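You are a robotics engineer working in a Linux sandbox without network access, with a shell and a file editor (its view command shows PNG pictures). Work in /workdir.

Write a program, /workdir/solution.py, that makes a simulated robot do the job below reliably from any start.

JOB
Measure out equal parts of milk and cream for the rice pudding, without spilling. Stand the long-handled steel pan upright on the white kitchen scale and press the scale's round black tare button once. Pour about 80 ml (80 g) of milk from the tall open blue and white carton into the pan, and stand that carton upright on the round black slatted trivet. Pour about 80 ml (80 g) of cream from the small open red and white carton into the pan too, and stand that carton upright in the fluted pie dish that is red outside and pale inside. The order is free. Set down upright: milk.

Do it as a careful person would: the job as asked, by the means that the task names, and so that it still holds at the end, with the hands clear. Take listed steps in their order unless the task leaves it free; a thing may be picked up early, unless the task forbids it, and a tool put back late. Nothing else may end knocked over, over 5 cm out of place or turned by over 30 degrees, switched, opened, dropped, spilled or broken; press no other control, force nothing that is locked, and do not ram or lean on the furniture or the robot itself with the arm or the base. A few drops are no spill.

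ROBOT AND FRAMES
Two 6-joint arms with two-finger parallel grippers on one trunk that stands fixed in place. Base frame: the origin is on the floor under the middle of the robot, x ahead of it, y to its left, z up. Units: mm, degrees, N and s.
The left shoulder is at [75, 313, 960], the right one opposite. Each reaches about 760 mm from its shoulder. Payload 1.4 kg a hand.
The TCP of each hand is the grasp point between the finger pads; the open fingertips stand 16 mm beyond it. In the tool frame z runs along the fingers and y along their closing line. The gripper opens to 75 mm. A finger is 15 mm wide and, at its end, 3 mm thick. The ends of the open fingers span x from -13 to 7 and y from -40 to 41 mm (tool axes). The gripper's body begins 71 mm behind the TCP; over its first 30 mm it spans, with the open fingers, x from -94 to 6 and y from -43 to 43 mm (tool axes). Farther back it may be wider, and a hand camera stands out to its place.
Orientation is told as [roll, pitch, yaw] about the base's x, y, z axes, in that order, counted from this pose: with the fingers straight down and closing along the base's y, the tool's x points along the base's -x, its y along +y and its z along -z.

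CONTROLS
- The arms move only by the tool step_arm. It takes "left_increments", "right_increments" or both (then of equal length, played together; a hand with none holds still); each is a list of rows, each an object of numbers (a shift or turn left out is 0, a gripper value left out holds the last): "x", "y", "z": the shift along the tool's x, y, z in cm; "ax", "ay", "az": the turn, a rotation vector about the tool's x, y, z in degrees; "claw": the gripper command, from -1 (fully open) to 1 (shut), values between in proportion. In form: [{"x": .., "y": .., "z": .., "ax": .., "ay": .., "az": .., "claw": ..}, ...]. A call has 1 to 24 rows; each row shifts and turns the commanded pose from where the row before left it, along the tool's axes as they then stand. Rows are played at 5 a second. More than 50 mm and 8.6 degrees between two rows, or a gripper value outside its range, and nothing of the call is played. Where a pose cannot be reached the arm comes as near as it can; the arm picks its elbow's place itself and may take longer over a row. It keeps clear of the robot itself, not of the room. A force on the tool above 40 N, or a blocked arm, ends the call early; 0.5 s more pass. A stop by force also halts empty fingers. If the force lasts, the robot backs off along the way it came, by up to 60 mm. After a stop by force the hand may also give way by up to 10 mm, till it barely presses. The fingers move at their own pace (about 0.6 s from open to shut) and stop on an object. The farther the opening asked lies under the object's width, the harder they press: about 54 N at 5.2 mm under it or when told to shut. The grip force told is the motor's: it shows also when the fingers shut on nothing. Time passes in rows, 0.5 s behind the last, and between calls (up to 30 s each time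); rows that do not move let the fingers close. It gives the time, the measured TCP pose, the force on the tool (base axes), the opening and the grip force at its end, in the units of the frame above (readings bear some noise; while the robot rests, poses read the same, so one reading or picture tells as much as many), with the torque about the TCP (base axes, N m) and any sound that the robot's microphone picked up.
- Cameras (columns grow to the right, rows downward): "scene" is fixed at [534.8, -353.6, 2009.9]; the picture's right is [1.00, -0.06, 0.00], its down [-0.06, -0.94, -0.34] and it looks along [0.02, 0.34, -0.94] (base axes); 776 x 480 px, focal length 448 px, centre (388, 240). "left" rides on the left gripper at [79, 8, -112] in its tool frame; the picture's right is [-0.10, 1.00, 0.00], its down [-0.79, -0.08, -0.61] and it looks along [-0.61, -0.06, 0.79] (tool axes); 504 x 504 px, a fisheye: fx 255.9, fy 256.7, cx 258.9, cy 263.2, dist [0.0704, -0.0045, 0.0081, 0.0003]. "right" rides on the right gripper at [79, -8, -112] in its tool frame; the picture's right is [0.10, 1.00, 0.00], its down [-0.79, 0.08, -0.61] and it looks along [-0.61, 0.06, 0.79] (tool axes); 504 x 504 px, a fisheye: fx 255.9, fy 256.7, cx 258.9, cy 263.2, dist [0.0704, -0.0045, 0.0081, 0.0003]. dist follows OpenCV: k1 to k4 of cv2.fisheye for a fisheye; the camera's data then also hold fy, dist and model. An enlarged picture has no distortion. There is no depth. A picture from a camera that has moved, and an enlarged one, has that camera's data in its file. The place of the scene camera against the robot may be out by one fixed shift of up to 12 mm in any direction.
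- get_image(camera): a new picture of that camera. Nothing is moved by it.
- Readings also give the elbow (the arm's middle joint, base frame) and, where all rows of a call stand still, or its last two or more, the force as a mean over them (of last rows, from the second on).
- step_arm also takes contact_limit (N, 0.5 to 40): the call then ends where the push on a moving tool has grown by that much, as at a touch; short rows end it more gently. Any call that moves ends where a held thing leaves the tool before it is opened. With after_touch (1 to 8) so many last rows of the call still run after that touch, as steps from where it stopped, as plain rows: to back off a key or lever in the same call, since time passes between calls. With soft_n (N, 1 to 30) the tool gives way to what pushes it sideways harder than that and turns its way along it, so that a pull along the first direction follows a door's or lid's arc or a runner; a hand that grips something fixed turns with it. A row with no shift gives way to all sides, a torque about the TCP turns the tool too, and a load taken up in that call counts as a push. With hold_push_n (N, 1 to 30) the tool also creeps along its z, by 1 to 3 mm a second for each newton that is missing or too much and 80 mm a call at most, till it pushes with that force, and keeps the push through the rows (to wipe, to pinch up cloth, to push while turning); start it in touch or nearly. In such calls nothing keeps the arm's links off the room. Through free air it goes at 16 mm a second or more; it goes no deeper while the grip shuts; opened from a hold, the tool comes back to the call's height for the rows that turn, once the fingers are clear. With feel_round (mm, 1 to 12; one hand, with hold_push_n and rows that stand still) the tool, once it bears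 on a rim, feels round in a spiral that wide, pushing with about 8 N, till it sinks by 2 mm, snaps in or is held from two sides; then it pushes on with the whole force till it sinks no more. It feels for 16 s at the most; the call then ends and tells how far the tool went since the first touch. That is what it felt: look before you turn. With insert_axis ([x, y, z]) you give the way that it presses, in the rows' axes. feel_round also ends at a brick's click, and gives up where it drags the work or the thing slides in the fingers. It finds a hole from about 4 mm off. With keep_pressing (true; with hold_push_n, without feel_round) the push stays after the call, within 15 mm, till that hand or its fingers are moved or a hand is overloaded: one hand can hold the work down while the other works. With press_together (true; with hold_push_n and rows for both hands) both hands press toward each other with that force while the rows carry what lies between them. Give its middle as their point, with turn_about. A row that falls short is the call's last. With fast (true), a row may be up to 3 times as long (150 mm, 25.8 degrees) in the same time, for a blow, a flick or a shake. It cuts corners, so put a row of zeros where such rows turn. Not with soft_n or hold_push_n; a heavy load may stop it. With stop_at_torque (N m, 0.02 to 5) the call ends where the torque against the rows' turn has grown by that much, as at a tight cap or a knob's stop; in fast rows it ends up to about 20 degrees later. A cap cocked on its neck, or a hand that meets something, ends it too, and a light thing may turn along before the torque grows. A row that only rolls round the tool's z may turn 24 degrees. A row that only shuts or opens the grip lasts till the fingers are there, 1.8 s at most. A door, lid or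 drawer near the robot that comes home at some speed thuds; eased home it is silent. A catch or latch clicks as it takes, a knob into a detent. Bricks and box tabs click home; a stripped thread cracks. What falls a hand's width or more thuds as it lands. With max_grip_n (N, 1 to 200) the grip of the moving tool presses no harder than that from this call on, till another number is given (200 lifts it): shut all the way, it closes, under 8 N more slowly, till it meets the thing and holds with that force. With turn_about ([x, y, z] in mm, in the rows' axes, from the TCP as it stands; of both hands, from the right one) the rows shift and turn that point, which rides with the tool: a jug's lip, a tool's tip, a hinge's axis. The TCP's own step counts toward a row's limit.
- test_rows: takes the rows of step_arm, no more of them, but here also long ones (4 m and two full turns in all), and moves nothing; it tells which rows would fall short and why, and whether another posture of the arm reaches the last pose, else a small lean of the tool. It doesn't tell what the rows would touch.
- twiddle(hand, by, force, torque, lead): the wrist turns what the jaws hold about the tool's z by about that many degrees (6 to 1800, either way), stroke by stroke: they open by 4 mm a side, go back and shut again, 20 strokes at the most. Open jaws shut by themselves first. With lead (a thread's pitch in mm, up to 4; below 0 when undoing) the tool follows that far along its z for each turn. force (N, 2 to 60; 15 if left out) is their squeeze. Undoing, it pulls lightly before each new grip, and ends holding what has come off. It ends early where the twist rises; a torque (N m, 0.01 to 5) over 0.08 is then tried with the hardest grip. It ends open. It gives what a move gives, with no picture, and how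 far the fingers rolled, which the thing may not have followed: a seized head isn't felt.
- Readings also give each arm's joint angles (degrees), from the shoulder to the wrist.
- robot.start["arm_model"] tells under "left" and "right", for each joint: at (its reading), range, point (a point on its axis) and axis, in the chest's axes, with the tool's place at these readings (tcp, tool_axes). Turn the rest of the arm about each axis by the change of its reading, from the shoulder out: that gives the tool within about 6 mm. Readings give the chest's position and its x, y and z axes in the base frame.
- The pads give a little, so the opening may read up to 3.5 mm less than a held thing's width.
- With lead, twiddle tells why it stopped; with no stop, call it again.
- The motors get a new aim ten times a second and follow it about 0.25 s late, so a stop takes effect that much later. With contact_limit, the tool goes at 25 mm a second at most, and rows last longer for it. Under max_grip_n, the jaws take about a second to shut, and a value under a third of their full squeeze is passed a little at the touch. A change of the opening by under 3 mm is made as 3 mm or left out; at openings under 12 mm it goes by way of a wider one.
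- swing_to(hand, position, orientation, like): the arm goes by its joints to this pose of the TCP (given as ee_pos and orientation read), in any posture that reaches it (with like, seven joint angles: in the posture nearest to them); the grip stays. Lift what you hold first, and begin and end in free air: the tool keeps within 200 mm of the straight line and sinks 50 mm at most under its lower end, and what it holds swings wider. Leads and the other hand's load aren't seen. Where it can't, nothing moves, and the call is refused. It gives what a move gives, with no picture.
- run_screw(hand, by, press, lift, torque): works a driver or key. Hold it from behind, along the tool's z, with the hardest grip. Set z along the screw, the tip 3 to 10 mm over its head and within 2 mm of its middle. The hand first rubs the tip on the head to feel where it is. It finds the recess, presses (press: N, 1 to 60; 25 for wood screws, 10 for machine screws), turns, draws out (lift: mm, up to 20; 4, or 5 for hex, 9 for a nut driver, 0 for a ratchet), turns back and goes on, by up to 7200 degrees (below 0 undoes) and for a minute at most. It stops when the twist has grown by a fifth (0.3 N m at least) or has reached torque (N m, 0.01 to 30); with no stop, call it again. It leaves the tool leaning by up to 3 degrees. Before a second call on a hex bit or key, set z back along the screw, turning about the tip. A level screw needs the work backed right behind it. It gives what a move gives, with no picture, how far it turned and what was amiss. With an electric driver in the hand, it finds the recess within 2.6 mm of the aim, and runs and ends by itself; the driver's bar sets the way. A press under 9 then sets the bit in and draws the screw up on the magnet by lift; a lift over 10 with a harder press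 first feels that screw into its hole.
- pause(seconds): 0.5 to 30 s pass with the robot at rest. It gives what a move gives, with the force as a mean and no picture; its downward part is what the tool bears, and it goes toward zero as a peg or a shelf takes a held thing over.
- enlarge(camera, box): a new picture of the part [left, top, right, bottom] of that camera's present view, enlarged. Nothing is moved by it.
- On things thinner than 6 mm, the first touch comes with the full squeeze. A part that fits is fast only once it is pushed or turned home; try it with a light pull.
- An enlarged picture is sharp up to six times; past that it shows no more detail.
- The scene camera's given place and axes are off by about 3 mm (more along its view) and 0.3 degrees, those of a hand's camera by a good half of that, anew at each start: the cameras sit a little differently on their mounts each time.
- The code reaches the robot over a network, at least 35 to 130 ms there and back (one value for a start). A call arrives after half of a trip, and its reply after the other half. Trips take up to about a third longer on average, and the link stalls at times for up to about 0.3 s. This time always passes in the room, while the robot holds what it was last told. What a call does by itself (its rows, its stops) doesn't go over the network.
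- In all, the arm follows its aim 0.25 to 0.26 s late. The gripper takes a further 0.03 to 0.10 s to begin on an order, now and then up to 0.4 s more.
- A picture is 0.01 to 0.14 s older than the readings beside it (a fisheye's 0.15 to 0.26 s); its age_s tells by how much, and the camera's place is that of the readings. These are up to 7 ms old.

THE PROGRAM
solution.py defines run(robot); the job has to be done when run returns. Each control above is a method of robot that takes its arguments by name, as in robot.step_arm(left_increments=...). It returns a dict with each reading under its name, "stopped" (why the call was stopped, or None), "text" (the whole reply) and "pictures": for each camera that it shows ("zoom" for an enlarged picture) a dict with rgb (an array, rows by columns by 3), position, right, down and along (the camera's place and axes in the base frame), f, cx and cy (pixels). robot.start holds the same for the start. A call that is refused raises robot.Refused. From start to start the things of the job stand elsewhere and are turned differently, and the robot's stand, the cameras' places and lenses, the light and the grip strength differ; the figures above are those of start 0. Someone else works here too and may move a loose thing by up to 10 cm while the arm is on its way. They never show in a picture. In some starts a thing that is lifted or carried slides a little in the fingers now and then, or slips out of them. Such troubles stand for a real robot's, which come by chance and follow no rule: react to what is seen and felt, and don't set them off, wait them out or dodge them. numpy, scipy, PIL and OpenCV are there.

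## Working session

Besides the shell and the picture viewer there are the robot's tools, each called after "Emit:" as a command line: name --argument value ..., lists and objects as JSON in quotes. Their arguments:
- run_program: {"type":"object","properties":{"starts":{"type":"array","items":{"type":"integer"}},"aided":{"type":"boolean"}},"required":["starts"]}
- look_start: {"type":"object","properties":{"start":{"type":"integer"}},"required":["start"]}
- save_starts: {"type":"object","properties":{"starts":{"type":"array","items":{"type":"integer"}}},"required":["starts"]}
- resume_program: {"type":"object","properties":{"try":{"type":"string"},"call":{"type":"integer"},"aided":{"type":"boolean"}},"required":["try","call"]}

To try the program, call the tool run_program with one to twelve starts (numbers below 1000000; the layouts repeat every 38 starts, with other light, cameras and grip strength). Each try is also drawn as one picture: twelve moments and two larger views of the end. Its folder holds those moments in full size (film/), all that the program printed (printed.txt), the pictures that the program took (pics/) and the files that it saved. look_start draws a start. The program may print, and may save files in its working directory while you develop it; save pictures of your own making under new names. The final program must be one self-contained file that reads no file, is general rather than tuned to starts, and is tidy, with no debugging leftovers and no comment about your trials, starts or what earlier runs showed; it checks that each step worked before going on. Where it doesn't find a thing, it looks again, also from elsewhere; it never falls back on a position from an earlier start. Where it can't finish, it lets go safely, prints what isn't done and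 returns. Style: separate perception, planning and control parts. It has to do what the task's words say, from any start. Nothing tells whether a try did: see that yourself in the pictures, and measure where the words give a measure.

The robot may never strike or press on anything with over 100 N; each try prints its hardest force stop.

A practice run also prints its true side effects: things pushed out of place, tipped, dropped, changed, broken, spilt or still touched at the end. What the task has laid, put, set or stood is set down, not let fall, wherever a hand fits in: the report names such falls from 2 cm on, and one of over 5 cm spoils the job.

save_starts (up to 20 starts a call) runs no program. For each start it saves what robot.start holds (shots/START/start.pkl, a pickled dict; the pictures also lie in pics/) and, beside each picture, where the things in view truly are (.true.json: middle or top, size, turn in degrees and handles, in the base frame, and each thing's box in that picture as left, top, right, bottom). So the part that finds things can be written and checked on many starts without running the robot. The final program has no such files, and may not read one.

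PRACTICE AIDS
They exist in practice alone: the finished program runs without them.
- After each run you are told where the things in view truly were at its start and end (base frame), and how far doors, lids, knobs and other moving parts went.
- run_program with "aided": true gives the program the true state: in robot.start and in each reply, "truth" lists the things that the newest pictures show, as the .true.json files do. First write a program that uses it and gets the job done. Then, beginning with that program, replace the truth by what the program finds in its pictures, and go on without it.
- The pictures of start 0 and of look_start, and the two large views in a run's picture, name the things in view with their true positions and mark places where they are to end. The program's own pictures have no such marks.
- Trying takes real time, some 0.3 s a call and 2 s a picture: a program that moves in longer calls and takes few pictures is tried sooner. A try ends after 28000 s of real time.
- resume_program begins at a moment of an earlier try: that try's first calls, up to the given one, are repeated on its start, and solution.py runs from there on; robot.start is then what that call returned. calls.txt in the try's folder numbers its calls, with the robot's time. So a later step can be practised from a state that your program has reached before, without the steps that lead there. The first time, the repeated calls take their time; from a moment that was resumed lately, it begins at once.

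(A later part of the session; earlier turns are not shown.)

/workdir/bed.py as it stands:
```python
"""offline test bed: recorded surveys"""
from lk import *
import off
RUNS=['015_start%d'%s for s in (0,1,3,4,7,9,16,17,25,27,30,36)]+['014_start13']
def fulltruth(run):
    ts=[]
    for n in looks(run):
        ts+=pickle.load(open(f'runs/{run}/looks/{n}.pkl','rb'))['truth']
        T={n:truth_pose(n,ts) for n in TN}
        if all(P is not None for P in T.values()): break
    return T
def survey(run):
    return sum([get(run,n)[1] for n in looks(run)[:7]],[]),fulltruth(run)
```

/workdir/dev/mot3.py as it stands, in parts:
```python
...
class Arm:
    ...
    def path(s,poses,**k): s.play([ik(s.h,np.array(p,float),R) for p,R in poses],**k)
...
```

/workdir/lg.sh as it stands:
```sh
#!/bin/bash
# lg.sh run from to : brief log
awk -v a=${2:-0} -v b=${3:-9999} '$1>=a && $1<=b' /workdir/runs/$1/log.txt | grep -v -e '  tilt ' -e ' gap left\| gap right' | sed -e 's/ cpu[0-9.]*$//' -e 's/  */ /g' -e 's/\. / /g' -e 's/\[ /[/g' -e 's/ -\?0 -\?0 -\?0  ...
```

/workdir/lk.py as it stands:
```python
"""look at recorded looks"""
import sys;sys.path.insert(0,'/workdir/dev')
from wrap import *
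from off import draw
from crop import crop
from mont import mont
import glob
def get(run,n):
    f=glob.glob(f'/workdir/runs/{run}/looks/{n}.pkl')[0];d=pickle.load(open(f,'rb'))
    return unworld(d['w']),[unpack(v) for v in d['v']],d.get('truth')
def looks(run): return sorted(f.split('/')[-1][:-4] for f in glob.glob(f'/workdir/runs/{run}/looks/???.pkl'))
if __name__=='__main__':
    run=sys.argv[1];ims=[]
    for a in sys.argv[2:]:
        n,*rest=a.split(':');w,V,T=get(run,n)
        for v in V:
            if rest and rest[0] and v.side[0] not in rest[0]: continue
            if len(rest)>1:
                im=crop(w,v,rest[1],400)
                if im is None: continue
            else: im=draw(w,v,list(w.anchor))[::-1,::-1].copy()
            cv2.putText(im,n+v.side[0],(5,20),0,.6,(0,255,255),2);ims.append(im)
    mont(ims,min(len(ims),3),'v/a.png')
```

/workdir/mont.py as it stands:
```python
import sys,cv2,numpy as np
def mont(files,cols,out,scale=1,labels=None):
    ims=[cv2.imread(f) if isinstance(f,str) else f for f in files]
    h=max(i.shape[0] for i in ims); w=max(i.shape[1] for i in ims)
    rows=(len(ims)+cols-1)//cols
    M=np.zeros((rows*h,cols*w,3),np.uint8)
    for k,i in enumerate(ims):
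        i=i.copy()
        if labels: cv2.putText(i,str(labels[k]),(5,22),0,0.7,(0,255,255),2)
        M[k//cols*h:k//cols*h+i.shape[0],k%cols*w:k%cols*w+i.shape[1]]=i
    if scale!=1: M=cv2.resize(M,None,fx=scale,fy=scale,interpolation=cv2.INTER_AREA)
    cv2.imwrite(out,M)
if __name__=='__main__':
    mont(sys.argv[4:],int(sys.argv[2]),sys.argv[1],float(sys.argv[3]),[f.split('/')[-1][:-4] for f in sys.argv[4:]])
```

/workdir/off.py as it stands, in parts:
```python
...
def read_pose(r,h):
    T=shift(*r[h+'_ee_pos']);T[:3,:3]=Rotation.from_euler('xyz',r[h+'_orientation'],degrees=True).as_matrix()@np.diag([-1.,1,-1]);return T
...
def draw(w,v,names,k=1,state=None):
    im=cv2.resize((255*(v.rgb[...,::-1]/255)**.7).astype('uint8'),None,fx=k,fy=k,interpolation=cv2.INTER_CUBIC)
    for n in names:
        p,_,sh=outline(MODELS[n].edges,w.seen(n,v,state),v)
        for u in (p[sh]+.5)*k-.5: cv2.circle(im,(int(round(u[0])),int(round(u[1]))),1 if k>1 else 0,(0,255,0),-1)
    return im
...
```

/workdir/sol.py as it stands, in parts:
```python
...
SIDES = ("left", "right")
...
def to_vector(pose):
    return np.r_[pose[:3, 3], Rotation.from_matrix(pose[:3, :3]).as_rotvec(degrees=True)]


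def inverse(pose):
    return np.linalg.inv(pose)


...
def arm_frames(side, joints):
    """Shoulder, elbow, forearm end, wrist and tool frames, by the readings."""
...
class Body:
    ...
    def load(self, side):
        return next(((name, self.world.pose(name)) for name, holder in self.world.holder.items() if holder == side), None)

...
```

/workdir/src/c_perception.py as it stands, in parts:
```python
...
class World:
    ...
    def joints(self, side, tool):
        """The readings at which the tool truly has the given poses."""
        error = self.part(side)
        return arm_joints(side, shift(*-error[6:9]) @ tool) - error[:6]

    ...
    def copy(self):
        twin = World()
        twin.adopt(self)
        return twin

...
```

View /workdir/v/a.png

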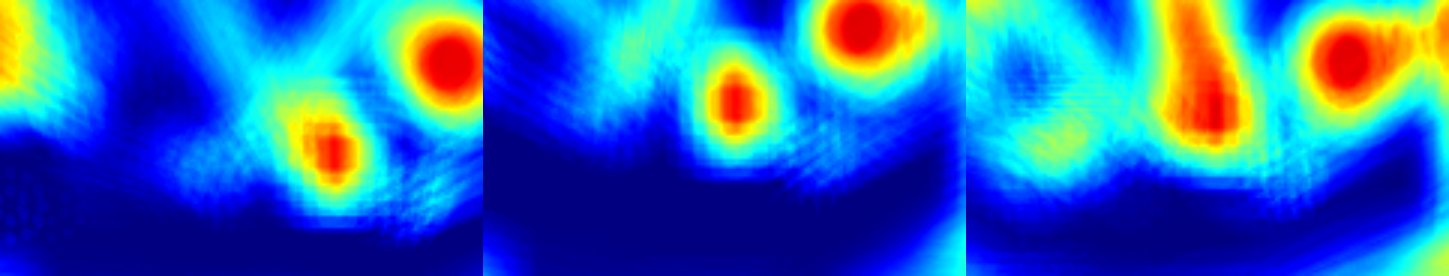

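```bash
cd /workdir; export W=250; echo 0; ./lg.sh 015_start0 36 52; echo 30; ./lg.sh 015_start30 98 150; echo 3; ./lg.sh 015_start3 305 322; echo 4; ./lg.sh 015_start4 286 302; echo 25;./lg.sh 015_start25 505 535; echo 36; ./lg.sh 015_start36 78 96; echo 27; ./lg.sh 015_start27 31 100; tail -12 runs/015_start27/log.txt | head -11 | cut -c1-150
```

```text
0
 36 60.0 look sca 171:97 dis 95:100 mil 133:90 cre 79:102 
 36 60.0 found pan 90:74/43/31
 36 60.0 TAKE pan
 36 60.0 grip 2.7 left (-63 -5 61|-80 27 11)
 36 60.0 PARK right
 37 64.0 route left (529 301 1121|-36 42 -0) (488 195 1043|17 27 11)
 41 69.0 look sca 131:103 dis 74:112 mil 126:84 cre 49:96 pan 118:56/78/60 Dmil[-3.1 0.8 -0 0 -0 0.4] Dl[0.2 0.9 1.5]
 43 72.8 trim left off [0.4 0.5 0.6] bias [0 -0.2 0 0 0.2 0 ] F0.0
 46 73.8 !!! Setback the pan has been moved
 46 73.8 look sca 131:98 dis 74:112 mil 114:103 cre 49:99 pan 117:49/95 Dpan[-7 7.9 -0.1 0 -0 80.4]
 46 73.8 TAKE pan
 46 73.8 grip 5.2 left (-52 36 61|-120 27 11)
 46 73.8 PARK right
 46 73.8 route left (487 195 1003|17 27 11) (518 210 1043|58 27 11)
 50 80.3 look sca 86:101 dis 57:112 mil 100:108 cre 49:101 pan 96:61/70/45/37 Dmil[-2 2 0.1 0 -0 0.2]
30
101 142.8 look sca 145:107 dis 97:109 mil 141:108 cre 102:105 pan 151:102 tri 68:108 Dtri[1.6 2 -0] Dl[-0.3 -1.5 1.3]
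105 147.6 look sca 114:106 dis 92:113 mil 101:106 cre 87:107 pan 121:113 tri 97:109 Dl[0.5 -0 1.4]
107 152.3 route right (308 -256 1205|7 41 -1) (593 -81 1005|30 48 0)
111 156.0 look sca 134:106 dis 99:113 mil 123:105 cre 105:106 pan 131:116 tri 99:110 Dr[0.5 -1.8 0.2]
116 162.2 look sca 165:88 dis 61:86 mil 95:97 cre 45:88 pan 136:85 tri 102:113 Dmil[4 0.7 -0.1 0 -0 -0.1] Dcre[0.8 -2.4 -0 0 -0 0.8] Dpan[1.4 1.7 0 0 -0 -0.2] Dtri[2.3 -0.5 0] Dsca[3.6 1.6 0 -0 -0 0.5] Dr[-0.1 0.5 2 ]
118 162.2 weigh 389
121 167.4 trim right off [0.3 1.5 -2.2] bias [0 0.7 -1 0.4 -0.3 0.2] F0.0
124 168.5 look sca 162:103 dis 49:106 mil 88:103 cre 47:101 pan 118:102 tri 102:98 Ddis[0.9 -2 0.1] Dsca[-1.7 -2.2 -0.1 0 0 -0.3] Dr[-1.7 1 -2 ]
127 172.8 trim right off [0.6 0 2.8] bias [0 -0.5 0.3 -0.4 0.2 0.2] F0.0
130 173.9 look sca 161:101 dis 46:105 mil 87:104 cre 46:99 pan 111:105 tri 101:97 
133 178.2 bear right off [-1.9 -2.3 1.9] F-2.5
134 179.2 bear right off [-0.8 -1 3 ] F0.0
139 186.9 !!! Setback the scale has been moved
139 186.9 look sca 167:49/76/91/54/66/35/34 dis 57:78/82 mil 94:98 cre 49:73/101/95/99 pan 131:86 tri 102:105 Ddis[5 2.4 0.1] Dmil[5 2.3 -0 0 0 0.1] Dcre[3 -3.5 -0 -0 0 1 ] Dpan[4.5 2.4 -0 0 0 0.3] Dtri[2.4 2 -0] Dsca[9.3 5.3 0.1 0.1 -0.1 -179.8] Dl[
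139 186.9 TARE
139 186.9 LET_GO
139 186.9 PARK left
139 186.9 PARK right
139 186.9 route right (593 -82 1001|30 49 0) (306 -256 1202|7 42 -1)
143 193.3 look sca 93:52/51/51/31/35/51/45 dis 95:59/59 mil 122:75/74/77 cre 105:50/62 pan 118:72/44/48/48/41 tri 101:85 
148 201.1 !!! Setback the milk has been moved
148 201.1 look sca 80:81 dis 90:60/54/62/45 mil 109:72/93/91/77 cre 86:59/67/63 pan 119:73/43/61/62 tri 91:118 Dmil[-24.4 0.5 -0 -0.1 0 79.2] Dsca[0.3 3.9 -0 0 -0 0.6]
148 201.1 END cpu 45 {}
3
307 296.7 bear left off [0 1 3.7] F-0.3
313 303.6 look sca 97:107 dis 83:110 mil 133:88 cre 15:114 pan 97:128 tri 104:98 Ddis[0.7 2 0] Dmil[-4 -2.9 -0 0 0 -5.5] Dtri[-0.9 1.8 0] Dl[0.6 -0.1 1.9]
313 303.6 TAKE cream
313 303.6 grip 15.6 right (-4 0 86|0 30 0)
313 303.6 PARK left
313 303.6 route left (496 236 1073|36 7 -1) (293 257 1178|-12 51 -1)
317 309.2 !!! Setback the milk has been moved
317 309.2 look sca 114:108 dis 86:110 mil 156:71/103/102/93/96 cre 15:114 pan 144:114 tri 159:86 Dmil[-1.9 -0.3 0.1 0 0 -10.9]
317 309.2 TAKE cream
317 309.2 grip 15.7 right (-4 0 86|0 30 0)
317 309.2 PARK left
317 309.2 route left (394 246 1125|12 29 -1) (292 257 1177|-13 51 -1)
321 315.4 look sca 164:109 dis 121:111 mil 121:103 cre 56:106 pan 164:115 tri 130:87 
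321 315.4 route right (372 -221 1205|23 40 -0) (380 -247 1099|17 30 -0)
4
287 298.2 trim left off [-1 -0.4 5.1] bias [0 0.5 -1.2 -0.2 -0.3 -0 ] F0.8
290 299.2 look PRI 0:100 sca 108:101 dis 66:114 cre 68:104 pan 154:93 tri 0:0 Dmil[-1.5 0 -1.1 0 2.1 0 ] held[652 -93 957|-30 l1.6] F0.8 gap66.2 true tilt 2
290 299.2 LEAVE milk trivet [616 131 918|-29 l0.1]
290 299.2 route left (654 -92 1075|-30 8 -0) (614 132 1071|-29 6 -0)
294 304.9 look PRI 0:100 sca 119:99 dis 80:113 cre 68:106 pan 169:95 tri 0:0 held[616 130 946|-29 l0.8] F0.8 gap66.2 true tilt 1
294 304.9 !!! Lost trivet
294 304.9 FIND trivet
294 304.9 route right (462 -273 1112|-25 52 0) (530 -302 1121|36 42 0)
298 310.3 look PRI 0:100 sca 96:100 dis 70:102 cre 0:0 pan 174:101 tri 60:92 held[616 130 945|-29 l1.0] F0.8 gap66.2 true tilt 1
298 310.3 found 
298 310.3 LEAVE milk trivet [616 132 918|-17 l0.1]
298 310.3 route left (614 132 1072|-29 6 -0) (614 133 1071|-17 6 -0)
302 313.7 look PRI 0:100 sca 79:100 dis 67:99 cre 0:0 pan 151:109 tri 59:84 held[617 131 945|-17 l0.4] F0.8 gap66.2 true tilt 1
25
507 513.8 look PRI 0:100 sca 54:109 dis 83:101 mil 42:112 pan 60:110 tri 55:125 held[770 -294 973|-13 l0.6] F1.0 gap53.6 true tilt 1
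510 518.6 trim right off [0.1 1.6 3.9] bias [-0.1 -1.1 1.9 -0.3 -0.2 0.2] F1.6
513 519.7 look PRI 0:100 sca 54:110 dis 120:94 mil 42:111 pan 60:106 tri 55:131 held[774 -290 930|-13 l0.4] F1.6 gap53.6 true tilt 2
516 524.9 bear right off [-0.2 -1 0.4] F-0.3
522 531.7 look sca 54:110 dis 112:105 mil 42:111 cre 53:49/81/83 pan 60:107 tri 55:126 
522 531.7 !!! Lost cream
522 531.7 FIND cream
522 531.7 route left (290 261 1190|-10 48 2) (526 295 1121|-24 42 -0)
526 536.8 look sca 73:108 dis 108:109 mil 70:108 cre 56:53/82/80 pan 80:110 tri 107:68/79 Dl[0.9 0.1 -1.6]
526 536.8 route left (527 295 1119|-24 42 0) (526 265 1121|24 42 0)
530 542.4 !!! Setback the milk has been moved
530 542.4 look sca 21:114 dis 80:107 mil 94:76/106 cre 35:32/79/89 pan 52:88 tri 95:82 Dmil[-1.3 -7.8 0.1 -0.1 -0.1 -86.6] Dtri[2.6 -1.3 -0.1]
530 542.4 FIND cream
530 542.4 route left (526 266 1120|24 42 -0) (526 295 1121|-24 42 -0)
534 547.5 look sca 73:109 dis 114:106 mil 75:113 cre 56:51/81/84 pan 80:110 tri 103:86 Dmil[-1.5 2.6 0 0 0 1.1]
534 547.5 route left (525 295 1121|-24 42 -0) (526 265 1121|24 42 0)
36
 80 108.7 look sca 135:97 dis 63:114 mil 19:83 cre 123:95 pan 118:101 tri 37:130 held[537 -18 939|0 l0.9] F4.2 gap7.4 true tilt 1
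 83 114.0 bear left off [-2.6 0.2 -1.7] F-0.3
 89 121.7 !!! Setback the pan has been moved
 89 121.7 look sca 136:98 dis 73:114 mil 22:88 cre 122:90 pan 146:71/89/47 tri 42:123 Dmil[-2.4 2.4 0 -0 0 0.6] Dpan[-2 1 -0.4 -0 0 42.2] Dtri[-0.7 2 0] Dl[0.1 -0.2 1.6]
 89 121.7 TARE
 89 121.7 PARK left
 89 121.7 route left (474 -15 1037|-91 28 10) (298 265 1176|-9 51 3)
 93 127.0 look sca 168:106 dis 100:114 mil 153:98 cre 110:90 pan 178:101 tri 46:125 Dcre[1.9 0.7 0]
27
 31 33.4 survey sca 1158:108/88/108/88 dis 794:105 mil 923:96/96 cre 420:96 pan 432:89 tri 781:83
 31 33.4 left [-0 0.4 -0 4 -0.7 -4.8 9 0.5 -0.7]
 31 33.4 right [0.2 0.5 -0.1 0.4 0.8 0.1 -11.8 -0.9 6.1]
 31 33.4 scale[512 -21 900|-0 l0.1][520 -20 900|0 l0.0] dish[628 -314 900|-0 l0.1][637 -312 900|0 l0.0] milk[493 179 900|8 l0.1][499 179 900|-171 l0.0] cream[404 -226 900|65 l0.1][413 -225 900|-26 l0.0] pan[353 252 900|88 l0.0][360 250 900|90 l0.0] t
 31 33.4 TAKE pan
 31 33.4 grip 2.7 left (-57 -27 61|-60 27 11)
 31 33.4 PARK right
 32 56.0 route left (295 262 1173|-11 52 4) (334 239 1133|3 51 7) (377 194 1043|28 27 11)
 36 58.9 look sca 199:110 dis 115:110 mil 137:107 cre 62:104 pan 142:91 tri 120:94 
 40 63.5 look sca 138:109 dis 70:111 mil 128:104 cre 57:100 pan 114:100 tri 36:80 
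 43 68.2 trim left off [0.4 -0.8 -4.3] bias [0 0.1 0.2 -0.3 0 0.2] F0.0
 46 69.2 look sca 135:110 dis 70:112 mil 123:102 cre 57:98 pan 111:85 tri 25:93 
 49 73.1 trim left off [0.2 -1.6 -1.7] bias [0 0.1 -0.3 0.2 0 0.1] F0.0
 52 74.2 look sca 137:108 dis 70:113 mil 124:104 cre 57:100 pan 113:87 tri 23:101 
 59 82.3 bear left off [0.8 0.8 0.3] F3.8
 63 87.5 trim left off [-0.4 -0 -0.3] bias [0 0.1 -0.2 0.5 0.1 -0.1] F3.9
 66 88.5 look sca 137:108 dis 70:113 mil 105:102 cre 57:98 pan 70:107 tri 23:100 Dpan[-4.1 0 -1 -1.3 0.6 0 ] held[351 246 943|89 l1.4] F3.9 gap8.3 true tilt 2
 66 88.5 PARK right
 66 88.5 LEAVE pan scale [531 -20 918|0 l0.1]
 66 88.5 route left (378 193 1005|29 27 11) (348 -68 1012|11 27 12) (327 -109 1052|4 27 12) (341 -146 1009|1 27 11) (478 -49 1009|-59 27 12)
 70 96.3 look sca 82:95 dis 105:111 mil 28:30/41/44 cre 121:99 pan 81:109 tri 8:78 Dl[0.6 0.1 -2.3] held[339 -9 949|71 l0.5] F3.9 gap8.3 true tilt 1
 74 100.2 look sca 63:105 dis 109:111 mil 22:53/26/26/26/26 cre 117:93 pan 97:113 tri 4:116 Dpan[2.3 -4.7 -0.4 -2.2 -0.9 -1.3] held[331 -50 990|63 l2.8] F3.9 gap7.6 true tilt 3
 78 104.2 look sca 22:88 dis 94:112 mil 42:45/25 cre 111:94 pan 80:111 tri 0:0 held[348 -90 947|60 l3.4] F3.9 gap7.6 true tilt 4
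 82 107.2 look sca 22:86 dis 95:112 mil 41:42/19 cre 111:94 pan 79:117 tri 0:0 held[348 -90 947|60 l3.3] F3.9 gap7.6 true tilt 4
 85 111.2 trim left off [-156 -104.8 55 ] bias [-4 -4 4 -4 -4 -4.] F90.5
 88 112.3 look sca 26:0 held[329 -85 998|62 l7.7] F90.5 gap7.6 true tilt 8
 88 112.3 Traceback (most recent call last):
 88 112.3 END cpu 30 {}
                ~~~~^^^^^^^^^^
  File "/workdir/sol.py", line 1543, in look
    self.seen |= {name for name in MODELS if name in set(world.anchor) - self.seen and track(world, name, self.views)}
                                                                                       ~~~~~^^^^^^^^^^^^^^^^^^^^^^^^^
  File "/workdir/sol.py", line 752, in track
    moved, new_quality = best_fit(world, name, views, poses)
                         ~~~~~~~~^^^^^^^^^^^^^^^^^^^^^^^^^^^
  File "/workdir/sol.py", line 730, in best_fit
    return max(fits, key=lambda fit: fit[1])
ValueError: max() iterable argument is empty
```

```bash
cd /workdir; cat > osc.py <<'EOF'
from bed import *
for run in RUNS:
    o=''
    for n in looks(run):
        V=pickle.load(open(f'runs/{run}/looks/{n}.pkl','rb'))['v']
        for k,h in enumerate(SIDES):
            d=V[k]['joints'][h]-V[1-k]['joints'][h]
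            if abs(d).max()>.22: o+=f' {n}{h[0]}J{abs(d).argmax()+1}:{d[abs(d).argmax()]:.1f}'
    print(run,o)
EOF
python osc.py; ls runs/015_start27; sed -n '70,88p' runs/015_start27/calls.txt | cut -c1-250; grep STOPPED runs/015_start0/log.txt | cut -c1-500
```

```text
015_start0  007rJ2:-0.5 011lJ3:0.2 011rJ3:0.7 015rJ3:1.2 019rJ3:0.5 024lJ1:0.3 028rJ2:-0.4 032rJ2:-0.3 036lJ3:0.4 036rJ2:-0.3 041rJ2:-0.3 046rJ2:-0.2 050lJ6:-0.3 050rJ2:-0.2 056lJ6:-0.3 056rJ2:-0.3 062rJ2:-0.4 068rJ2:-0.3 076lJ6:-0.2 076rJ2:-0.3 080rJ2:-0.3 084rJ2:-0.3 088lJ3:0.3 088rJ2:-0.3 092lJ3:0.4 092rJ2:-0.3 099lJ3:0.5 099rJ2:-0.3 105lJ3:0.5 105rJ2:-0.3 114lJ3:0.5 114rJ2:-0.3 118rJ2:-0.3 122rJ2:-0.3 128rJ3:0.4 132rJ3:0.6 139rJ3:0.5 145rJ3:0.6 154rJ3:0.6 158rJ3:0.6 164lJ3:0.4 164rJ3:0.6 168lJ3:0.2 168rJ2:-0.3 172lJ3:0.3 172rJ2:-0.3 178rJ2:-0.2 182rJ2:-0.2 186rJ3:0.3 190rJ2:-0.3 194lJ3:0.5 194rJ2:-0.4 198rJ2:-0.4 202lJ3:0.5 202rJ2:-0.3 206rJ2:-0.4 210rJ2:-0.3 214rJ3:0.9 218rJ3:0.5 222rJ3:1.1 226rJ3:1.1 230lJ3:0.4 230rJ3:1.0 234lJ3:0.3 234rJ3:1.0 238rJ3:1.0 242rJ3:1.0 246rJ3:1.0 250rJ2:-0.3
015_start1  007rJ5:0.4 011rJ4:0.3 023lJ1:-0.4 023rJ1:-0.4 027rJ2:-0.3 036lJ4:-0.3 042lJ4:-0.3 042rJ4:0.2 054rJ4:0.2 066lJ4:-0.2 118rJ3:0.2 124rJ2:-0.2 157rJ4:0.2 163rJ4:0.2 169rJ4:0.2 177rJ4:0.2 181rJ2:-0.3 186rJ2:-0.3 192rJ2:-0.2 299rJ3:0.3 303rJ2:-0.3 309rJ2:-0.3 318rJ2:-0.3 322rJ2:-0.3 326rJ2:-0.3 330rJ2:-0.4 336rJ2:-0.4 342rJ2:-0.4 348rJ2:-0.4 356rJ2:-0.4 360rJ2:-0.4 365rJ3:0.6 369rJ3:0.6 375rJ3:1.0 446rJ3:0.7 450rJ3:0.5 454rJ3:0.5 460rJ3:0.4 473rJ3:0.2 477rJ4:0.2
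015_start3  011rJ3:0.8 015lJ3:-0.7 015rJ3:1.2 019lJ3:-0.5 019rJ3:0.5 023lJ3:-0.3 023rJ3:0.5 027rJ3:0.5 031rJ3:0.3 036lJ4:0.3 036rJ3:0.4 042lJ4:0.4 042rJ3:0.4 048lJ4:0.3 048rJ3:0.4 054lJ4:0.3 054rJ3:0.3 062lJ4:0.4 062rJ3:0.4 066lJ4:0.3 066rJ3:0.4 070lJ3:-0.3 070rJ3:0.4 074lJ3:-0.4 074rJ3:0.4 078lJ3:-0.4 078rJ3:0.3 084lJ3:-0.3 084rJ3:0.3 093lJ3:-0.5 093rJ3:0.4 097lJ3:-0.3 097rJ3:0.4 101rJ3:0.4 107rJ3:0.2 114rJ3:0.3 119rJ3:0.4 128rJ3:0.3 133rJ3:0.4 138rJ3:0.4 142rJ3:0.4 148rJ3:0.4 154lJ5:0.2 154rJ3:0.4 160rJ3:0.4 168rJ3:0.4 172rJ3:0.6 177rJ3:0.6 183lJ3:-0.4 183rJ3:0.6 290rJ3:0.6 294rJ3:0.6 298rJ3:0.6 304rJ3:0.6 313rJ3:0.6 317rJ3:0.6 321rJ3:0.6 325rJ3:0.5 331rJ3:0.4 337rJ3:0.3 343lJ3:-0.2 343rJ3:0.4 351lJ3:-0.2 351rJ3:0.4 355lJ3:-0.4 355rJ3:0.4 360lJ3:-0.4 366lJ3:-0.3 439lJ3:-0.3 439rJ3:0.2 443lJ3:-0.3 443rJ3:0.4 447lJ3:-0.3 447rJ3:0.6 451lJ3:-0.3 451rJ3:0.8 457lJ3:-0.3 457rJ3:0.7 466lJ3:-0.3 466rJ3:0.5 470rJ3:0.6 474lJ3:-0.2 474rJ3:0.5 478rJ3:0.5 481rJ3:0.5
015_start4  007lJ3:0.3 011rJ3:0.5 015rJ3:0.9 019rJ3:0.4 023lJ1:-0.3 023rJ3:0.4 027rJ2:-0.2 035lJ4:-0.2 044rJ3:0.3 048rJ3:0.4 054rJ3:0.2 060rJ3:0.3 066rJ3:0.4 074rJ3:0.3 078rJ3:0.5 082rJ3:0.6 086rJ3:0.6 092rJ3:0.6 101rJ3:0.6 106rJ3:0.3 117rJ3:0.2 132rJ3:0.3 176rJ3:0.5 181lJ3:-0.7 181rJ3:0.6 187lJ3:-0.5 187rJ3:0.4 290lJ3:-0.7 290rJ3:0.4 294rJ3:0.4 298rJ3:0.4 302rJ3:0.3 308rJ3:0.2 317lJ2:0.2 317rJ3:0.3 321rJ3:0.3 325rJ3:0.2 329rJ2:-0.4 335rJ3:0.4 341rJ3:0.5 347rJ3:0.4 354rJ3:0.4 358rJ3:0.4 362rJ3:0.4 446rJ3:0.3 450rJ3:1.0 456rJ3:1.0 465rJ3:0.6 469rJ3:0.5 473rJ3:0.6 477rJ2:-0.3 481rJ2:-0.2 484rJ2:-0.2
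015_start7  007rJ2:-0.3 011rJ3:0.4 015lJ3:0.4 015rJ3:1.0 019lJ3:0.3 019rJ1:-0.3 023lJ1:-0.3 023rJ1:-0.6 027rJ2:-0.3 036lJ6:-0.2 036rJ2:-0.2 042lJ6:-0.3 048lJ6:-0.3 054lJ6:-0.3 062lJ6:-0.3 091lJ3:0.9
015_start9  007lJ1:0.3 007rJ1:0.4 011lJ3:0.5 011rJ1:0.3 015lJ3:0.8 015rJ3:0.6 019lJ4:-0.3 019rJ4:0.2 023lJ1:-0.8 023rJ1:-0.5 027lJ4:-0.3 027rJ2:-0.4 031rJ4:0.2 036lJ4:-0.3 036rJ4:0.3 042lJ4:-0.2 042rJ4:0.3 047lJ4:-0.3 047rJ4:0.3 053lJ4:-0.3 053rJ4:0.3 061lJ4:-0.3 061rJ4:0.3 065lJ4:-0.3 065rJ4:0.3 069lJ4:-0.3 069rJ4:0.2 073lJ4:-0.2 073rJ4:0.2 077lJ3:-0.4 077rJ4:0.2 083lJ3:-0.4 083rJ4:0.3 092lJ3:-0.4 092rJ4:0.3 096rJ4:0.3 100lJ3:0.3 100rJ4:0.3 106lJ3:0.3 106rJ2:-0.3 110lJ4:-0.2 110rJ3:0.2 117lJ4:-0.2 117rJ3:0.3 123lJ3:0.3 123rJ2:-0.3 132lJ3:0.3 132rJ3:0.3 137lJ3:0.3 137rJ2:-0.3 141lJ3:0.2 141rJ4:0.3 146lJ4:-0.3 146rJ4:0.3 150lJ2:0.2 150rJ4:0.3 156rJ4:0.3 162lJ2:0.3 162rJ4:0.3 168lJ2:0.3 168rJ4:0.3 176lJ2:0.3 176rJ4:0.3 180lJ2:0.3 184rJ3:0.5 189lJ4:-0.3 189rJ3:0.5 195lJ4:-0.3 195rJ3:0.4 302lJ2:0.3 302rJ3:0.4 306rJ3:0.5 312lJ2:0.3 312rJ3:0.5 321lJ4:-0.3 321rJ3:0.5 325lJ4:-0.3 325rJ3:0.5 329rJ3:0.5 333lJ4:-0.2 333rJ2:-0.6 339lJ4:-0.2 339rJ2:-0.6 345rJ2:-0.5 351rJ2:-0.5 359lJ3:0.3 359rJ2:-0.5 363lJ4:-0.4 363rJ2:-0.5 368lJ3:0.3 368rJ3:0.5 372lJ3:0.3 372rJ3:0.5 378lJ3:0.3 378rJ3:0.6 447lJ3:0.3 447rJ3:0.7 451lJ4:-0.3 451rJ3:0.6 455lJ3:0.4 455rJ3:1.6 461lJ3:0.4 461rJ3:1.1 470lJ3:0.3 470rJ3:0.7 474lJ3:0.2 474rJ3:0.8 478lJ3:0.2 478rJ2:-0.3 482lJ3:0.3 482rJ4:0.3 485lJ3:0.3
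015_start16  007lJ3:0.2 011lJ4:-0.3 011rJ3:0.3 015lJ3:0.4 015rJ3:1.0 019lJ4:-0.2 019rJ3:0.3 023lJ1:-0.5 023rJ2:-0.3 027lJ5:-0.2 027rJ2:-0.3 066lJ4:-0.3 070lJ4:-0.3 074lJ1:-0.2 078lJ3:-0.6 082lJ4:-0.2 086lJ4:-0.3 109lJ2:0.3 113lJ2:0.3 119lJ2:0.4 125lJ2:0.3 131lJ2:0.4 139lJ2:0.4 153lJ4:-0.2 162lJ4:-0.2 166lJ4:-0.3 170lJ4:-0.3
015_start17  007lJ3:0.3 011rJ3:0.5 015lJ3:0.4 015rJ3:1.3 019rJ3:0.5 023lJ1:-0.3 023rJ3:0.5 027rJ3:0.4 036rJ3:0.3 042rJ3:0.3 048rJ3:0.3 054rJ3:0.3 062rJ3:0.3 066rJ3:0.3 070rJ3:0.2 074rJ3:0.2 078rJ3:0.3 083lJ3:-0.4 083rJ3:0.3 089lJ3:-0.3 089rJ3:0.3 098lJ3:-0.4 098rJ3:0.3 102rJ3:0.3 106rJ3:0.3 112rJ3:0.3 117rJ3:0.3 130rJ3:0.3 139rJ3:0.3 144rJ3:0.3 163rJ3:0.2 169lJ2:0.2 169rJ3:0.2 183rJ3:0.3 198rJ6:-0.2 305rJ6:-0.2 309rJ6:-0.2 315rJ6:-0.2 324rJ6:-0.3 328rJ6:-0.2 332rJ6:-0.3 336rJ6:-0.3 342rJ6:-0.2 348rJ6:-0.3 354rJ6:-0.3 362rJ6:-0.3 366lJ3:-0.2 366rJ6:-0.3 371rJ3:0.4 448rJ3:0.3 452rJ3:0.5 456rJ3:0.7 460rJ3:1.0 466rJ3:0.7 475rJ3:0.6 479rJ3:0.5 483rJ3:0.4 487rJ3:0.2 490rJ3:0.2
015_start25  007rJ3:0.6 011lJ4:0.3 011rJ3:1.2 015lJ3:-0.5 015rJ3:2.5 019lJ3:-0.3 019rJ3:0.9 023lJ1:0.6 023rJ3:0.6 027rJ3:0.5 031rJ3:0.5 036rJ3:0.5 040lJ2:-0.2 040rJ3:0.6 046rJ3:0.6 052lJ2:-0.3 052rJ3:0.6 058lJ2:-0.3 058rJ3:0.6 066lJ2:-0.2 066rJ3:0.6 070rJ3:0.6 074rJ3:0.6 078rJ3:0.6 083rJ3:0.6 089rJ3:0.5 098rJ3:0.6 102rJ3:0.6 106rJ3:0.6 112lJ3:-0.3 112rJ3:0.7 116lJ3:-0.3 116rJ3:0.8 123lJ3:-0.2 123rJ3:0.6 129rJ3:0.7 138rJ3:0.7 143rJ3:0.7 147rJ3:0.5 152rJ3:0.6 156lJ2:-0.2 156rJ3:0.6 162lJ2:-0.3 162rJ3:0.6 167lJ3:0.3 167rJ3:0.6 173rJ3:0.6 181lJ3:0.4 181rJ3:0.6 185lJ3:0.4 185rJ3:1.0 190lJ2:-0.3 190rJ3:1.0 196rJ3:1.0 299rJ3:1.1 303lJ2:-0.3 303rJ3:1.1 309lJ3:0.3 309rJ3:1.0 318rJ3:1.1 322rJ3:1.1 326rJ3:1.1 330rJ4:-0.5 336rJ4:-0.5 342rJ4:-0.5 348lJ3:-0.2 348rJ4:-0.5 356lJ3:-0.3 356rJ4:-0.6 360rJ3:0.6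 365rJ3:1.1 371rJ3:2.1 442rJ3:1.4 446rJ3:1.3 450rJ3:0.4 456rJ3:0.4 465lJ3:-0.2 465rJ6:0.3 469rJ3:0.7 473rJ6:-0.3 479rJ4:-0.4 485rJ1:-0.3 491rJ4:-0.5 499rJ3:0.5 503rJ3:0.9 507rJ3:2.0 513rJ3:1.3 522rJ4:-0.7 526rJ3:0.7 530rJ3:0.6 534rJ3:0.7 538rJ3:0.7 542rJ3:0.6 546lJ3:-0.3 546rJ3:0.7 551rJ3:0.7 555rJ3:0.6 558rJ3:0.6
015_start27  007rJ3:0.4 011lJ3:-0.4 011rJ3:1.2 015lJ3:-1.0 015rJ3:2.3 019lJ3:-0.5 019rJ3:0.9 023lJ3:-0.4 023rJ3:0.6 027rJ3:0.7 031lJ3:-0.3 031rJ3:0.6 036rJ3:0.6 040lJ4:0.4 040rJ3:0.6 046lJ4:0.5 046rJ3:0.5 052lJ4:0.4 052rJ3:0.6 058lJ4:0.6 058rJ3:0.6 066lJ4:0.4 066rJ3:0.6 070lJ4:0.6 070rJ3:0.5 074lJ4:0.5 074rJ3:0.6 078lJ4:0.3 078rJ3:0.6 082lJ4:0.4 082rJ3:0.6 088rJ3:0.6
015_start30  007lJ6:0.2 007rJ1:0.4 011rJ1:0.3 015lJ3:0.6 015rJ3:0.8 019lJ3:0.3 019rJ2:-0.3 023lJ1:-0.5 023rJ1:-0.4 027rJ2:-0.4 035lJ3:0.3 040lJ3:-0.3 052rJ4:0.2 058rJ4:0.2 066rJ4:0.3 070rJ4:0.3 074lJ4:-0.3 074rJ4:0.3 078lJ3:0.2 082lJ3:0.3 097lJ3:0.4 111rJ2:-0.3 116rJ3:1.5 124lJ3:0.2 124rJ3:0.6 130rJ3:0.6 139rJ3:1.3 143rJ2:-0.2 148rJ4:0.3
015_start36  007lJ1:-0.3 007rJ3:0.7 011lJ3:-0.7 011rJ3:1.0 015lJ3:-0.8 015rJ3:1.8 019lJ3:-0.4 019rJ3:0.7 023lJ1:0.5 023rJ3:0.3 027lJ3:-0.3 027rJ3:0.5 031lJ3:-0.3 031rJ3:0.6 036lJ4:0.4 036rJ3:0.5 042lJ4:0.3 042rJ3:0.4 048lJ4:0.3 048rJ3:0.5 054lJ4:0.4 054rJ3:0.5 062lJ4:0.3 062rJ3:0.5 066lJ4:0.4 066rJ3:0.5 070lJ1:0.2 070rJ3:0.4 074lJ6:0.2 074rJ3:0.5 080lJ2:-0.2 080rJ3:0.5 089rJ3:0.5 093lJ4:0.2 093rJ3:0.5 097lJ3:-0.3 097rJ3:0.5 103lJ3:-0.3 103rJ3:0.4 110lJ3:-0.4 110rJ3:0.4 116lJ3:-0.3 116rJ3:0.3 125lJ3:-0.4 125rJ3:0.4 130lJ3:-0.3 130rJ3:0.5 135lJ4:0.3 135rJ3:0.5 139lJ4:0.4 139rJ3:0.5 144lJ2:-0.4 144rJ3:0.5 150lJ2:-0.3 150rJ3:0.5 156lJ2:-0.3 156rJ3:0.4 164lJ2:-0.3 164rJ3:0.4 168lJ4:0.3 168rJ3:0.9 173lJ4:0.4 173rJ3:0.9 179lJ4:0.2 179rJ3:0.9 286lJ4:0.4 286rJ3:0.9 290lJ4:0.4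 290rJ3:0.9 296lJ4:0.3 296rJ3:0.8 305lJ4:0.5 305rJ3:1.0 309lJ4:0.5 309rJ3:0.4 313lJ4:0.4 313rJ3:0.5 317lJ4:0.2 317rJ3:0.5 323lJ4:0.3 323rJ3:0.5 329lJ4:0.2 329rJ3:0.4 335lJ4:0.3 335rJ3:0.6 343lJ4:0.2 343rJ3:0.5 347lJ4:0.2 347rJ3:0.7 352lJ4:0.2 352rJ3:0.8 356rJ3:0.8 361lJ4:0.3 361rJ3:0.8 365lJ4:0.3 365rJ3:0.8 369rJ3:0.7 375rJ3:0.8 446rJ3:0.7 450lJ4:0.2 450rJ3:0.5 454lJ4:0.4 454rJ3:0.4 459lJ4:0.4 459rJ3:0.5 468lJ4:0.4 468rJ3:0.5 472lJ3:-0.2 472rJ3:0.6 476lJ3:-0.4 476rJ3:0.6 480lJ3:-0.4 480rJ3:0.4 484lJ3:-0.4 484rJ3:0.6 490lJ3:-0.3 490rJ3:0.5 495lJ3:-0.4 495rJ3:0.5 501lJ3:-0.4 501rJ3:0.6 509lJ3:-0.3 509rJ3:0.7 513lJ3:-0.3 513rJ3:0.4 517lJ3:-0.3 517rJ3:0.3 521lJ3:-0.4 521rJ3:0.5 527lJ3:-0.3 527rJ3:0.3 536lJ3:-0.3 536rJ2:0.2 540lJ3:-0.3 540rJ3:0.4 544lJ3:-0.3 544rJ3:0.5 547lJ3:-0.3 547rJ3:0.6
014_start13  006lJ6:-0.2 006rJ3:0.6 010lJ3:-0.4 010rJ3:1.2 014lJ3:-0.5 014rJ3:1.8 018lJ3:-0.5 018rJ3:1.0 022lJ1:0.5 022rJ3:0.7 026lJ3:-0.2 026rJ3:0.6 030lJ3:-0.3 030rJ3:0.6 035lJ4:0.3 035rJ3:0.5 039rJ3:0.5 045lJ4:0.3 045rJ3:0.5 051lJ4:0.3 051rJ3:0.6 062lJ4:0.3 062rJ3:0.6 066lJ4:0.3 066rJ3:0.5 070lJ3:-0.3 070rJ3:0.5 074lJ4:0.3 074rJ3:0.5 078lJ3:-0.4 078rJ3:0.5 082lJ3:-0.3 082rJ3:0.5 088lJ3:-0.3 088rJ3:0.5 097lJ3:-0.5 097rJ3:0.6 102lJ3:-0.3 102rJ3:0.6 106lJ3:-0.3 106rJ3:0.6 112lJ3:-0.3 112rJ3:0.6 116lJ3:-0.3 116rJ3:0.6 123lJ3:-0.3 123rJ3:0.6 129lJ3:-0.2 129rJ3:0.5 138lJ3:-0.2 138rJ3:0.6 143lJ3:-0.3 143rJ3:0.6 147lJ3:-0.3 147rJ3:0.6 152lJ3:-0.2 152rJ3:0.6 156rJ3:0.5 162rJ3:0.6 168lJ6:-0.3 168rJ3:0.6 179lJ6:-0.2 179rJ3:0.6 183lJ6:-0.2 183rJ3:0.7 188rJ3:0.8 194lJ4:0.3 194rJ3:0.8 303rJ3:0.6 307rJ3:0.6 313rJ3:0.6 322rJ3:0.6 326lJ3:-0.2 326rJ3:0.6 330lJ3:-0.3 330rJ3:0.6 334lJ3:-0.3 334rJ6:-0.5 338lJ3:-0.2 338rJ6:-0.5 344rJ2:0.5 350lJ3:-0.3 350rJ6:-0.5 361lJ3:-0.3 361rJ2:0.3 365lJ3:-0.3 365rJ2:0.3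 370lJ3:-0.4 370rJ4:-0.6 376lJ3:-0.4 376rJ3:0.8 452lJ3:-0.4 452rJ3:0.7 456lJ3:-0.4 456rJ3:0.7 460lJ3:-0.5 460rJ3:0.8 465lJ3:-0.5 465rJ3:1.1 471lJ3:-0.4 471rJ3:0.9 480lJ3:-0.4 480rJ3:0.7 484rJ3:0.6 488lJ3:-0.3 488rJ3:0.7 492lJ3:-0.3 492rJ3:0.6 495lJ3:-0.3 495rJ3:0.5
calls.txt
film
film.png
log.txt
looks
pics
printed.txt
solution.py
70 96.5 s get_image
71 99.1 s step_arm
72 100.2 s pause
73 100.3 s get_image
74 100.4 s get_image
75 103.2 s step_arm
76 104.2 s pause
77 104.3 s get_image
78 104.4 s get_image
79 106.1 s step_arm
80 107.2 s pause
81 107.2 s get_image
82 107.3 s get_image
83 109.4 s step_arm
84 110.4 s step_arm
85 111.2 s step_arm
86 112.3 s pause
87 112.3 s get_image
88 112.5 s get_image
 95 133.9 STOPPED stopped in row 2 (left hand): the arm was blocked; the commanded pose is now the measured one time: 133.9
```

```bash
cd /workdir; cat > osc.py <<'EOF'
from bed import *
np.set_printoptions(precision=2)
for run in RUNS:
  for k,h in enumerate(SIDES):
    D=[];E=[]
    for n in looks(run):
        V=pickle.load(open(f'runs/{run}/looks/{n}.pkl','rb'))['v']
        A,B=arm_frames(h,V[k]['joints'][h])[-1],arm_frames(h,V[1-k]['joints'][h])[-1]
        D.append(A[:3,3]-B[:3,3]);E.append(to_vector(inverse(B)@A))
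    print(run,h,'base',np.median(D,0),np.std(D,0),'tool',np.median(E,0),np.std(E,0))
EOF
python osc.py; python - <<'EOF'
import sys;sys.path.insert(0,'/workdir')
from off import *
for s in (0,1,3,25,27,30):
    st=pickle.load(open(f'/workdir/shots/{s}/start.pkl','rb'))
    print(s,[(read_pose(st,h)[:3,3]-arm_frames(h,np.delete(st[h+'_joint angles'],2))[-1][:3,3]) for h in SIDES],st['chest position'],st['arm_model']['right']['tcp'],st['right_ee_pos'])
EOF
```

```text
015_start0 left base [-0.14 -0.11 -0.11] [0.45 0.43 0.37] tool [ 0.08 -0.37 -0.07 -0.02 -0.02  0.07] [0.39 0.3  0.37 0.04 0.06 0.05]
015_start0 right base [-1.53 -0.06 -0.13] [0.19 0.41 0.28] tool [ 1.15  0.27 -0.98 -0.01 -0.05  0.09] [0.21 0.28 0.25 0.03 0.05 0.03]
015_start1 left base [ 0.16  0.3  -0.01] [0.23 0.25 0.29] tool [ 0.06  0.24  0.1  -0.02  0.03 -0.03] [0.26 0.33 0.26 0.04 0.05 0.04]
015_start1 right base [-1.35  0.02  0.03] [0.24 0.46 0.27] tool [ 0.86  0.38 -1.11  0.01  0.05 -0.05] [0.21 0.3  0.33 0.04 0.05 0.03]
015_start3 left base [0.23 0.01 0.54] [0.47 0.4  0.32] tool [-0.64  0.17 -0.21 -0.07 -0.02  0.03] [0.38 0.24 0.37 0.04 0.04 0.04]
015_start3 right base [-0.7  -0.25 -1.05] [0.25 0.48 0.41] tool [ 1.32 -0.09 -0.   -0.04  0.02  0.01] [0.42 0.3  0.29 0.03 0.05 0.04]
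015_start4 left base [ 0.58  0.22 -0.19] [0.31 0.3  0.36] tool [-0.09  0.38  0.57 -0.04 -0.03 -0.01] [0.38 0.31 0.29 0.04 0.04 0.05]
015_start4 right base [-0.71  0.   -0.4 ] [0.45 0.44 0.41] tool [ 0.8   0.02 -0.45 -0.05 -0.04  0.03] [0.43 0.35 0.43 0.05 0.04 0.05]
015_start7 left base [ 0.08  0.2  -0.39] [0.19 0.33 0.33] tool [ 0.44  0.12  0.11  0.04 -0.    0.01] [0.41 0.25 0.34 0.03 0.05 0.04]
015_start7 right base [-1.11 -0.37  0.15] [0.26 0.29 0.26] tool [ 0.77 -0.17 -1.01  0.02 -0.02  0.04] [0.25 0.4  0.21 0.05 0.05 0.04]
015_start9 left base [ 0.75  0.1  -0.58] [0.31 0.29 0.31] tool [ 0.21  0.22  0.76  0.04 -0.06 -0.04] [0.41 0.37 0.33 0.04 0.05 0.04]
015_start9 right base [-1.66 -0.04  0.03] [0.46 0.53 0.43] tool [ 0.97  0.41 -1.35  0.01  0.07 -0.05] [0.38 0.38 0.43 0.05 0.05 0.04]
015_start16 left base [ 0.61  0.09 -0.27] [0.48 0.28 0.34] tool [ 0.12  0.3   0.61  0.03 -0.05 -0.04] [0.37 0.58 0.26 0.04 0.05 0.05]
015_start16 right base [-0.92 -0.08 -0.24] [0.24 0.25 0.23] tool [ 0.84  0.02 -0.43  0.    0.05 -0.09] [0.21 0.3  0.29 0.04 0.04 0.03]
015_start17 left base [ 0.68  0.01 -0.1 ] [0.38 0.32 0.36] tool [-0.13  0.2   0.65 -0.06 -0.05  0.  ] [0.39 0.38 0.28 0.04 0.06 0.05]
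015_start17 right base [-0.79 -0.23 -0.73] [0.43 0.39 0.44] tool [ 1.12 -0.03 -0.3  -0.05  0.04 -0.02] [0.44 0.28 0.33 0.04 0.05 0.04]
015_start25 left base [-0.56 -0.27  0.67] [0.27 0.3  0.34] tool [-0.34 -0.32 -0.73  0.02 -0.04  0.02] [0.41 0.36 0.3  0.04 0.05 0.04]
015_start25 right base [-1.05 -0.27 -1.57] [0.37 0.94 0.68] tool [ 2.14 -0.15 -0.46  0.03 -0.03  0.09] [0.54 0.39 0.46 0.04 0.05 0.06]
0 [array([-0.21, -0.24, -0.3 ]), array([0.06, 0.11, 0.3 ])] [0.0, 0.1, 959.9] [306.7, -302.6, -75.5] [306.6, -302.5, 884.6]
1 [array([0.4 , 0.42, 0.19]), array([0.08, 0.18, 0.03])] [0.0, 0.1, 960.1] [306.2, -302.5, -75.6] [306.2, -302.5, 884.4]
3 [array([ 0.27, -0.38,  0.1 ]), array([ 0.18,  0.18, -0.  ])] [-0.0, -0.3, 960.1] [236.9, -463.2, 74.6] [237.0, -463.0, 1034.6]
25 [array([ 0.22,  0.08, -0.05]), array([0.08, 0.04, 0.07])] [0.0, -0.1, 960.0] [398.0, -300.8, -75.7] [398.0, -300.8, 884.3]
27 [array([-0.2 ,  0.12, -0.21]), array([ 0.07, -0.07,  0.24])] [-0.0, -0.1, 960.0] [237.1, -461.9, 74.4] [237.0, -461.9, 1034.4]
30 [array([ 0.08, -0.15, -0.13]), array([ 0.09,  0.16, -0.13])] [0.2, 0.0, 959.7] [400.0, -300.4, -70.3] [400.0, -300.4, 889.8]
numpy/linalg/_linalg.py:2431: RuntimeWarning: invalid value encountered in det
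  r = _umath_linalg.det(a, signature=signature)
Traceback (most recent call last):
  File "/workdir/osc.py", line 9, in <module>
    D.append(A[:3,3]-B[:3,3]);E.append(to_vector(inverse(B)@A))
                                       ~~~~~~~~~^^^^^^^^^^^^^^
  File "/workdir/sol.py", line 79, in to_vector
    return np.r_[pose[:3, 3], Rotation.from_matrix(pose[:3, :3]).as_rotvec(degrees=True)]
                              ~~~~~~~~~~~~~~~~~~~~^^^^^^^^^^^^^^
  File "scipy/spatial/transform/_rotation.pyx", line 1159, in scipy.spatial.transform._rotation.Rotation.from_matrix
numpy.linalg.LinAlgError: SVD did not converge
```

```bash
cd /workdir; cat > t9.py <<'EOF'
from bed import *
np.set_printoptions(precision=2)
run='015_start30';ims=[]
for n in ('111','116','124','130','139','143'):
    w,V,T=get(run,n);h='right';k=1
    A,B=arm_frames(h,V[k].joints[h])[-1],arm_frames(h,V[1-k].joints[h])[-1];print(n,V[0].joints[h],to_vector(inverse(B)@A))
    w=get(run,'111')[0]
    if n in('116','139','143'): ims.append(draw(w,V[1],list(w.anchor),2)[::-1,::-1][400:1008,:].copy())
mont(ims[:2],1,'v/a.png')
EOF
python t9.py; sed -n '106,141p' runs/015_start30/calls.txt | tr '\n' ';'
```

```text
111 [17.5  6.  79.2 56.8 87.2 -1.9] [ 0.77  0.1  -1.07  0.06 -0.01 -0.05]
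116 [20.4 54.8 28.  64.3 81.9 -7.7] [ 2.58 -0.04  0.44 -0.02  0.39 -0.02]
124 [20.1 49.4 45.9 50.4 80.9 -7.7] [ 0.88  0.15 -0.53  0.05  0.05 -0.01]
130 [19.9 47.1 52.5 45.2 81.6 -7.4] [ 1.01  0.   -1.04  0.03  0.06 -0.06]
139 [19.8 55.1 27.6 64.  82.  -7.1] [ 0.55  0.91 -0.88 -0.02 -0.   -0.04]
143 [17.1  5.1 82.2 54.8 87.2 -2.1] [ 0.61  0.47 -1.02  0.02  0.    0.01]
106 150.1 s step_arm;107 152.3 s step_arm;108 154.9 s step_arm;109 156.0 s pause;110 156.1 s get_image;111 156.2 s get_image;112 160.0 s step_arm;113 161.1 s pause;114 162.2 s pause;115 162.2 s get_image;116 162.4 s get_image;117 163.1 s enlarge;118 163.2 s enlarge;119 165.5 s step_arm;120 166.4 s step_arm;121 167.4 s step_arm;122 168.5 s pause;123 168.8 s get_image;124 168.8 s get_image;125 170.8 s step_arm;126 171.8 s step_arm;127 172.8 s step_arm;128 173.9 s pause;129 174.0 s get_image;130 174.1 s get_image;131 175.6 s step_arm;132 177.0 s step_arm;133 178.2 s step_arm;134 179.2 s step_arm;135 182.2 s step_arm;136 185.8 s pause;137 186.9 s pause;138 186.9 s get_image;139 187.1 s get_image;140 192.2 s step_arm;141 193.3 s pause;
```

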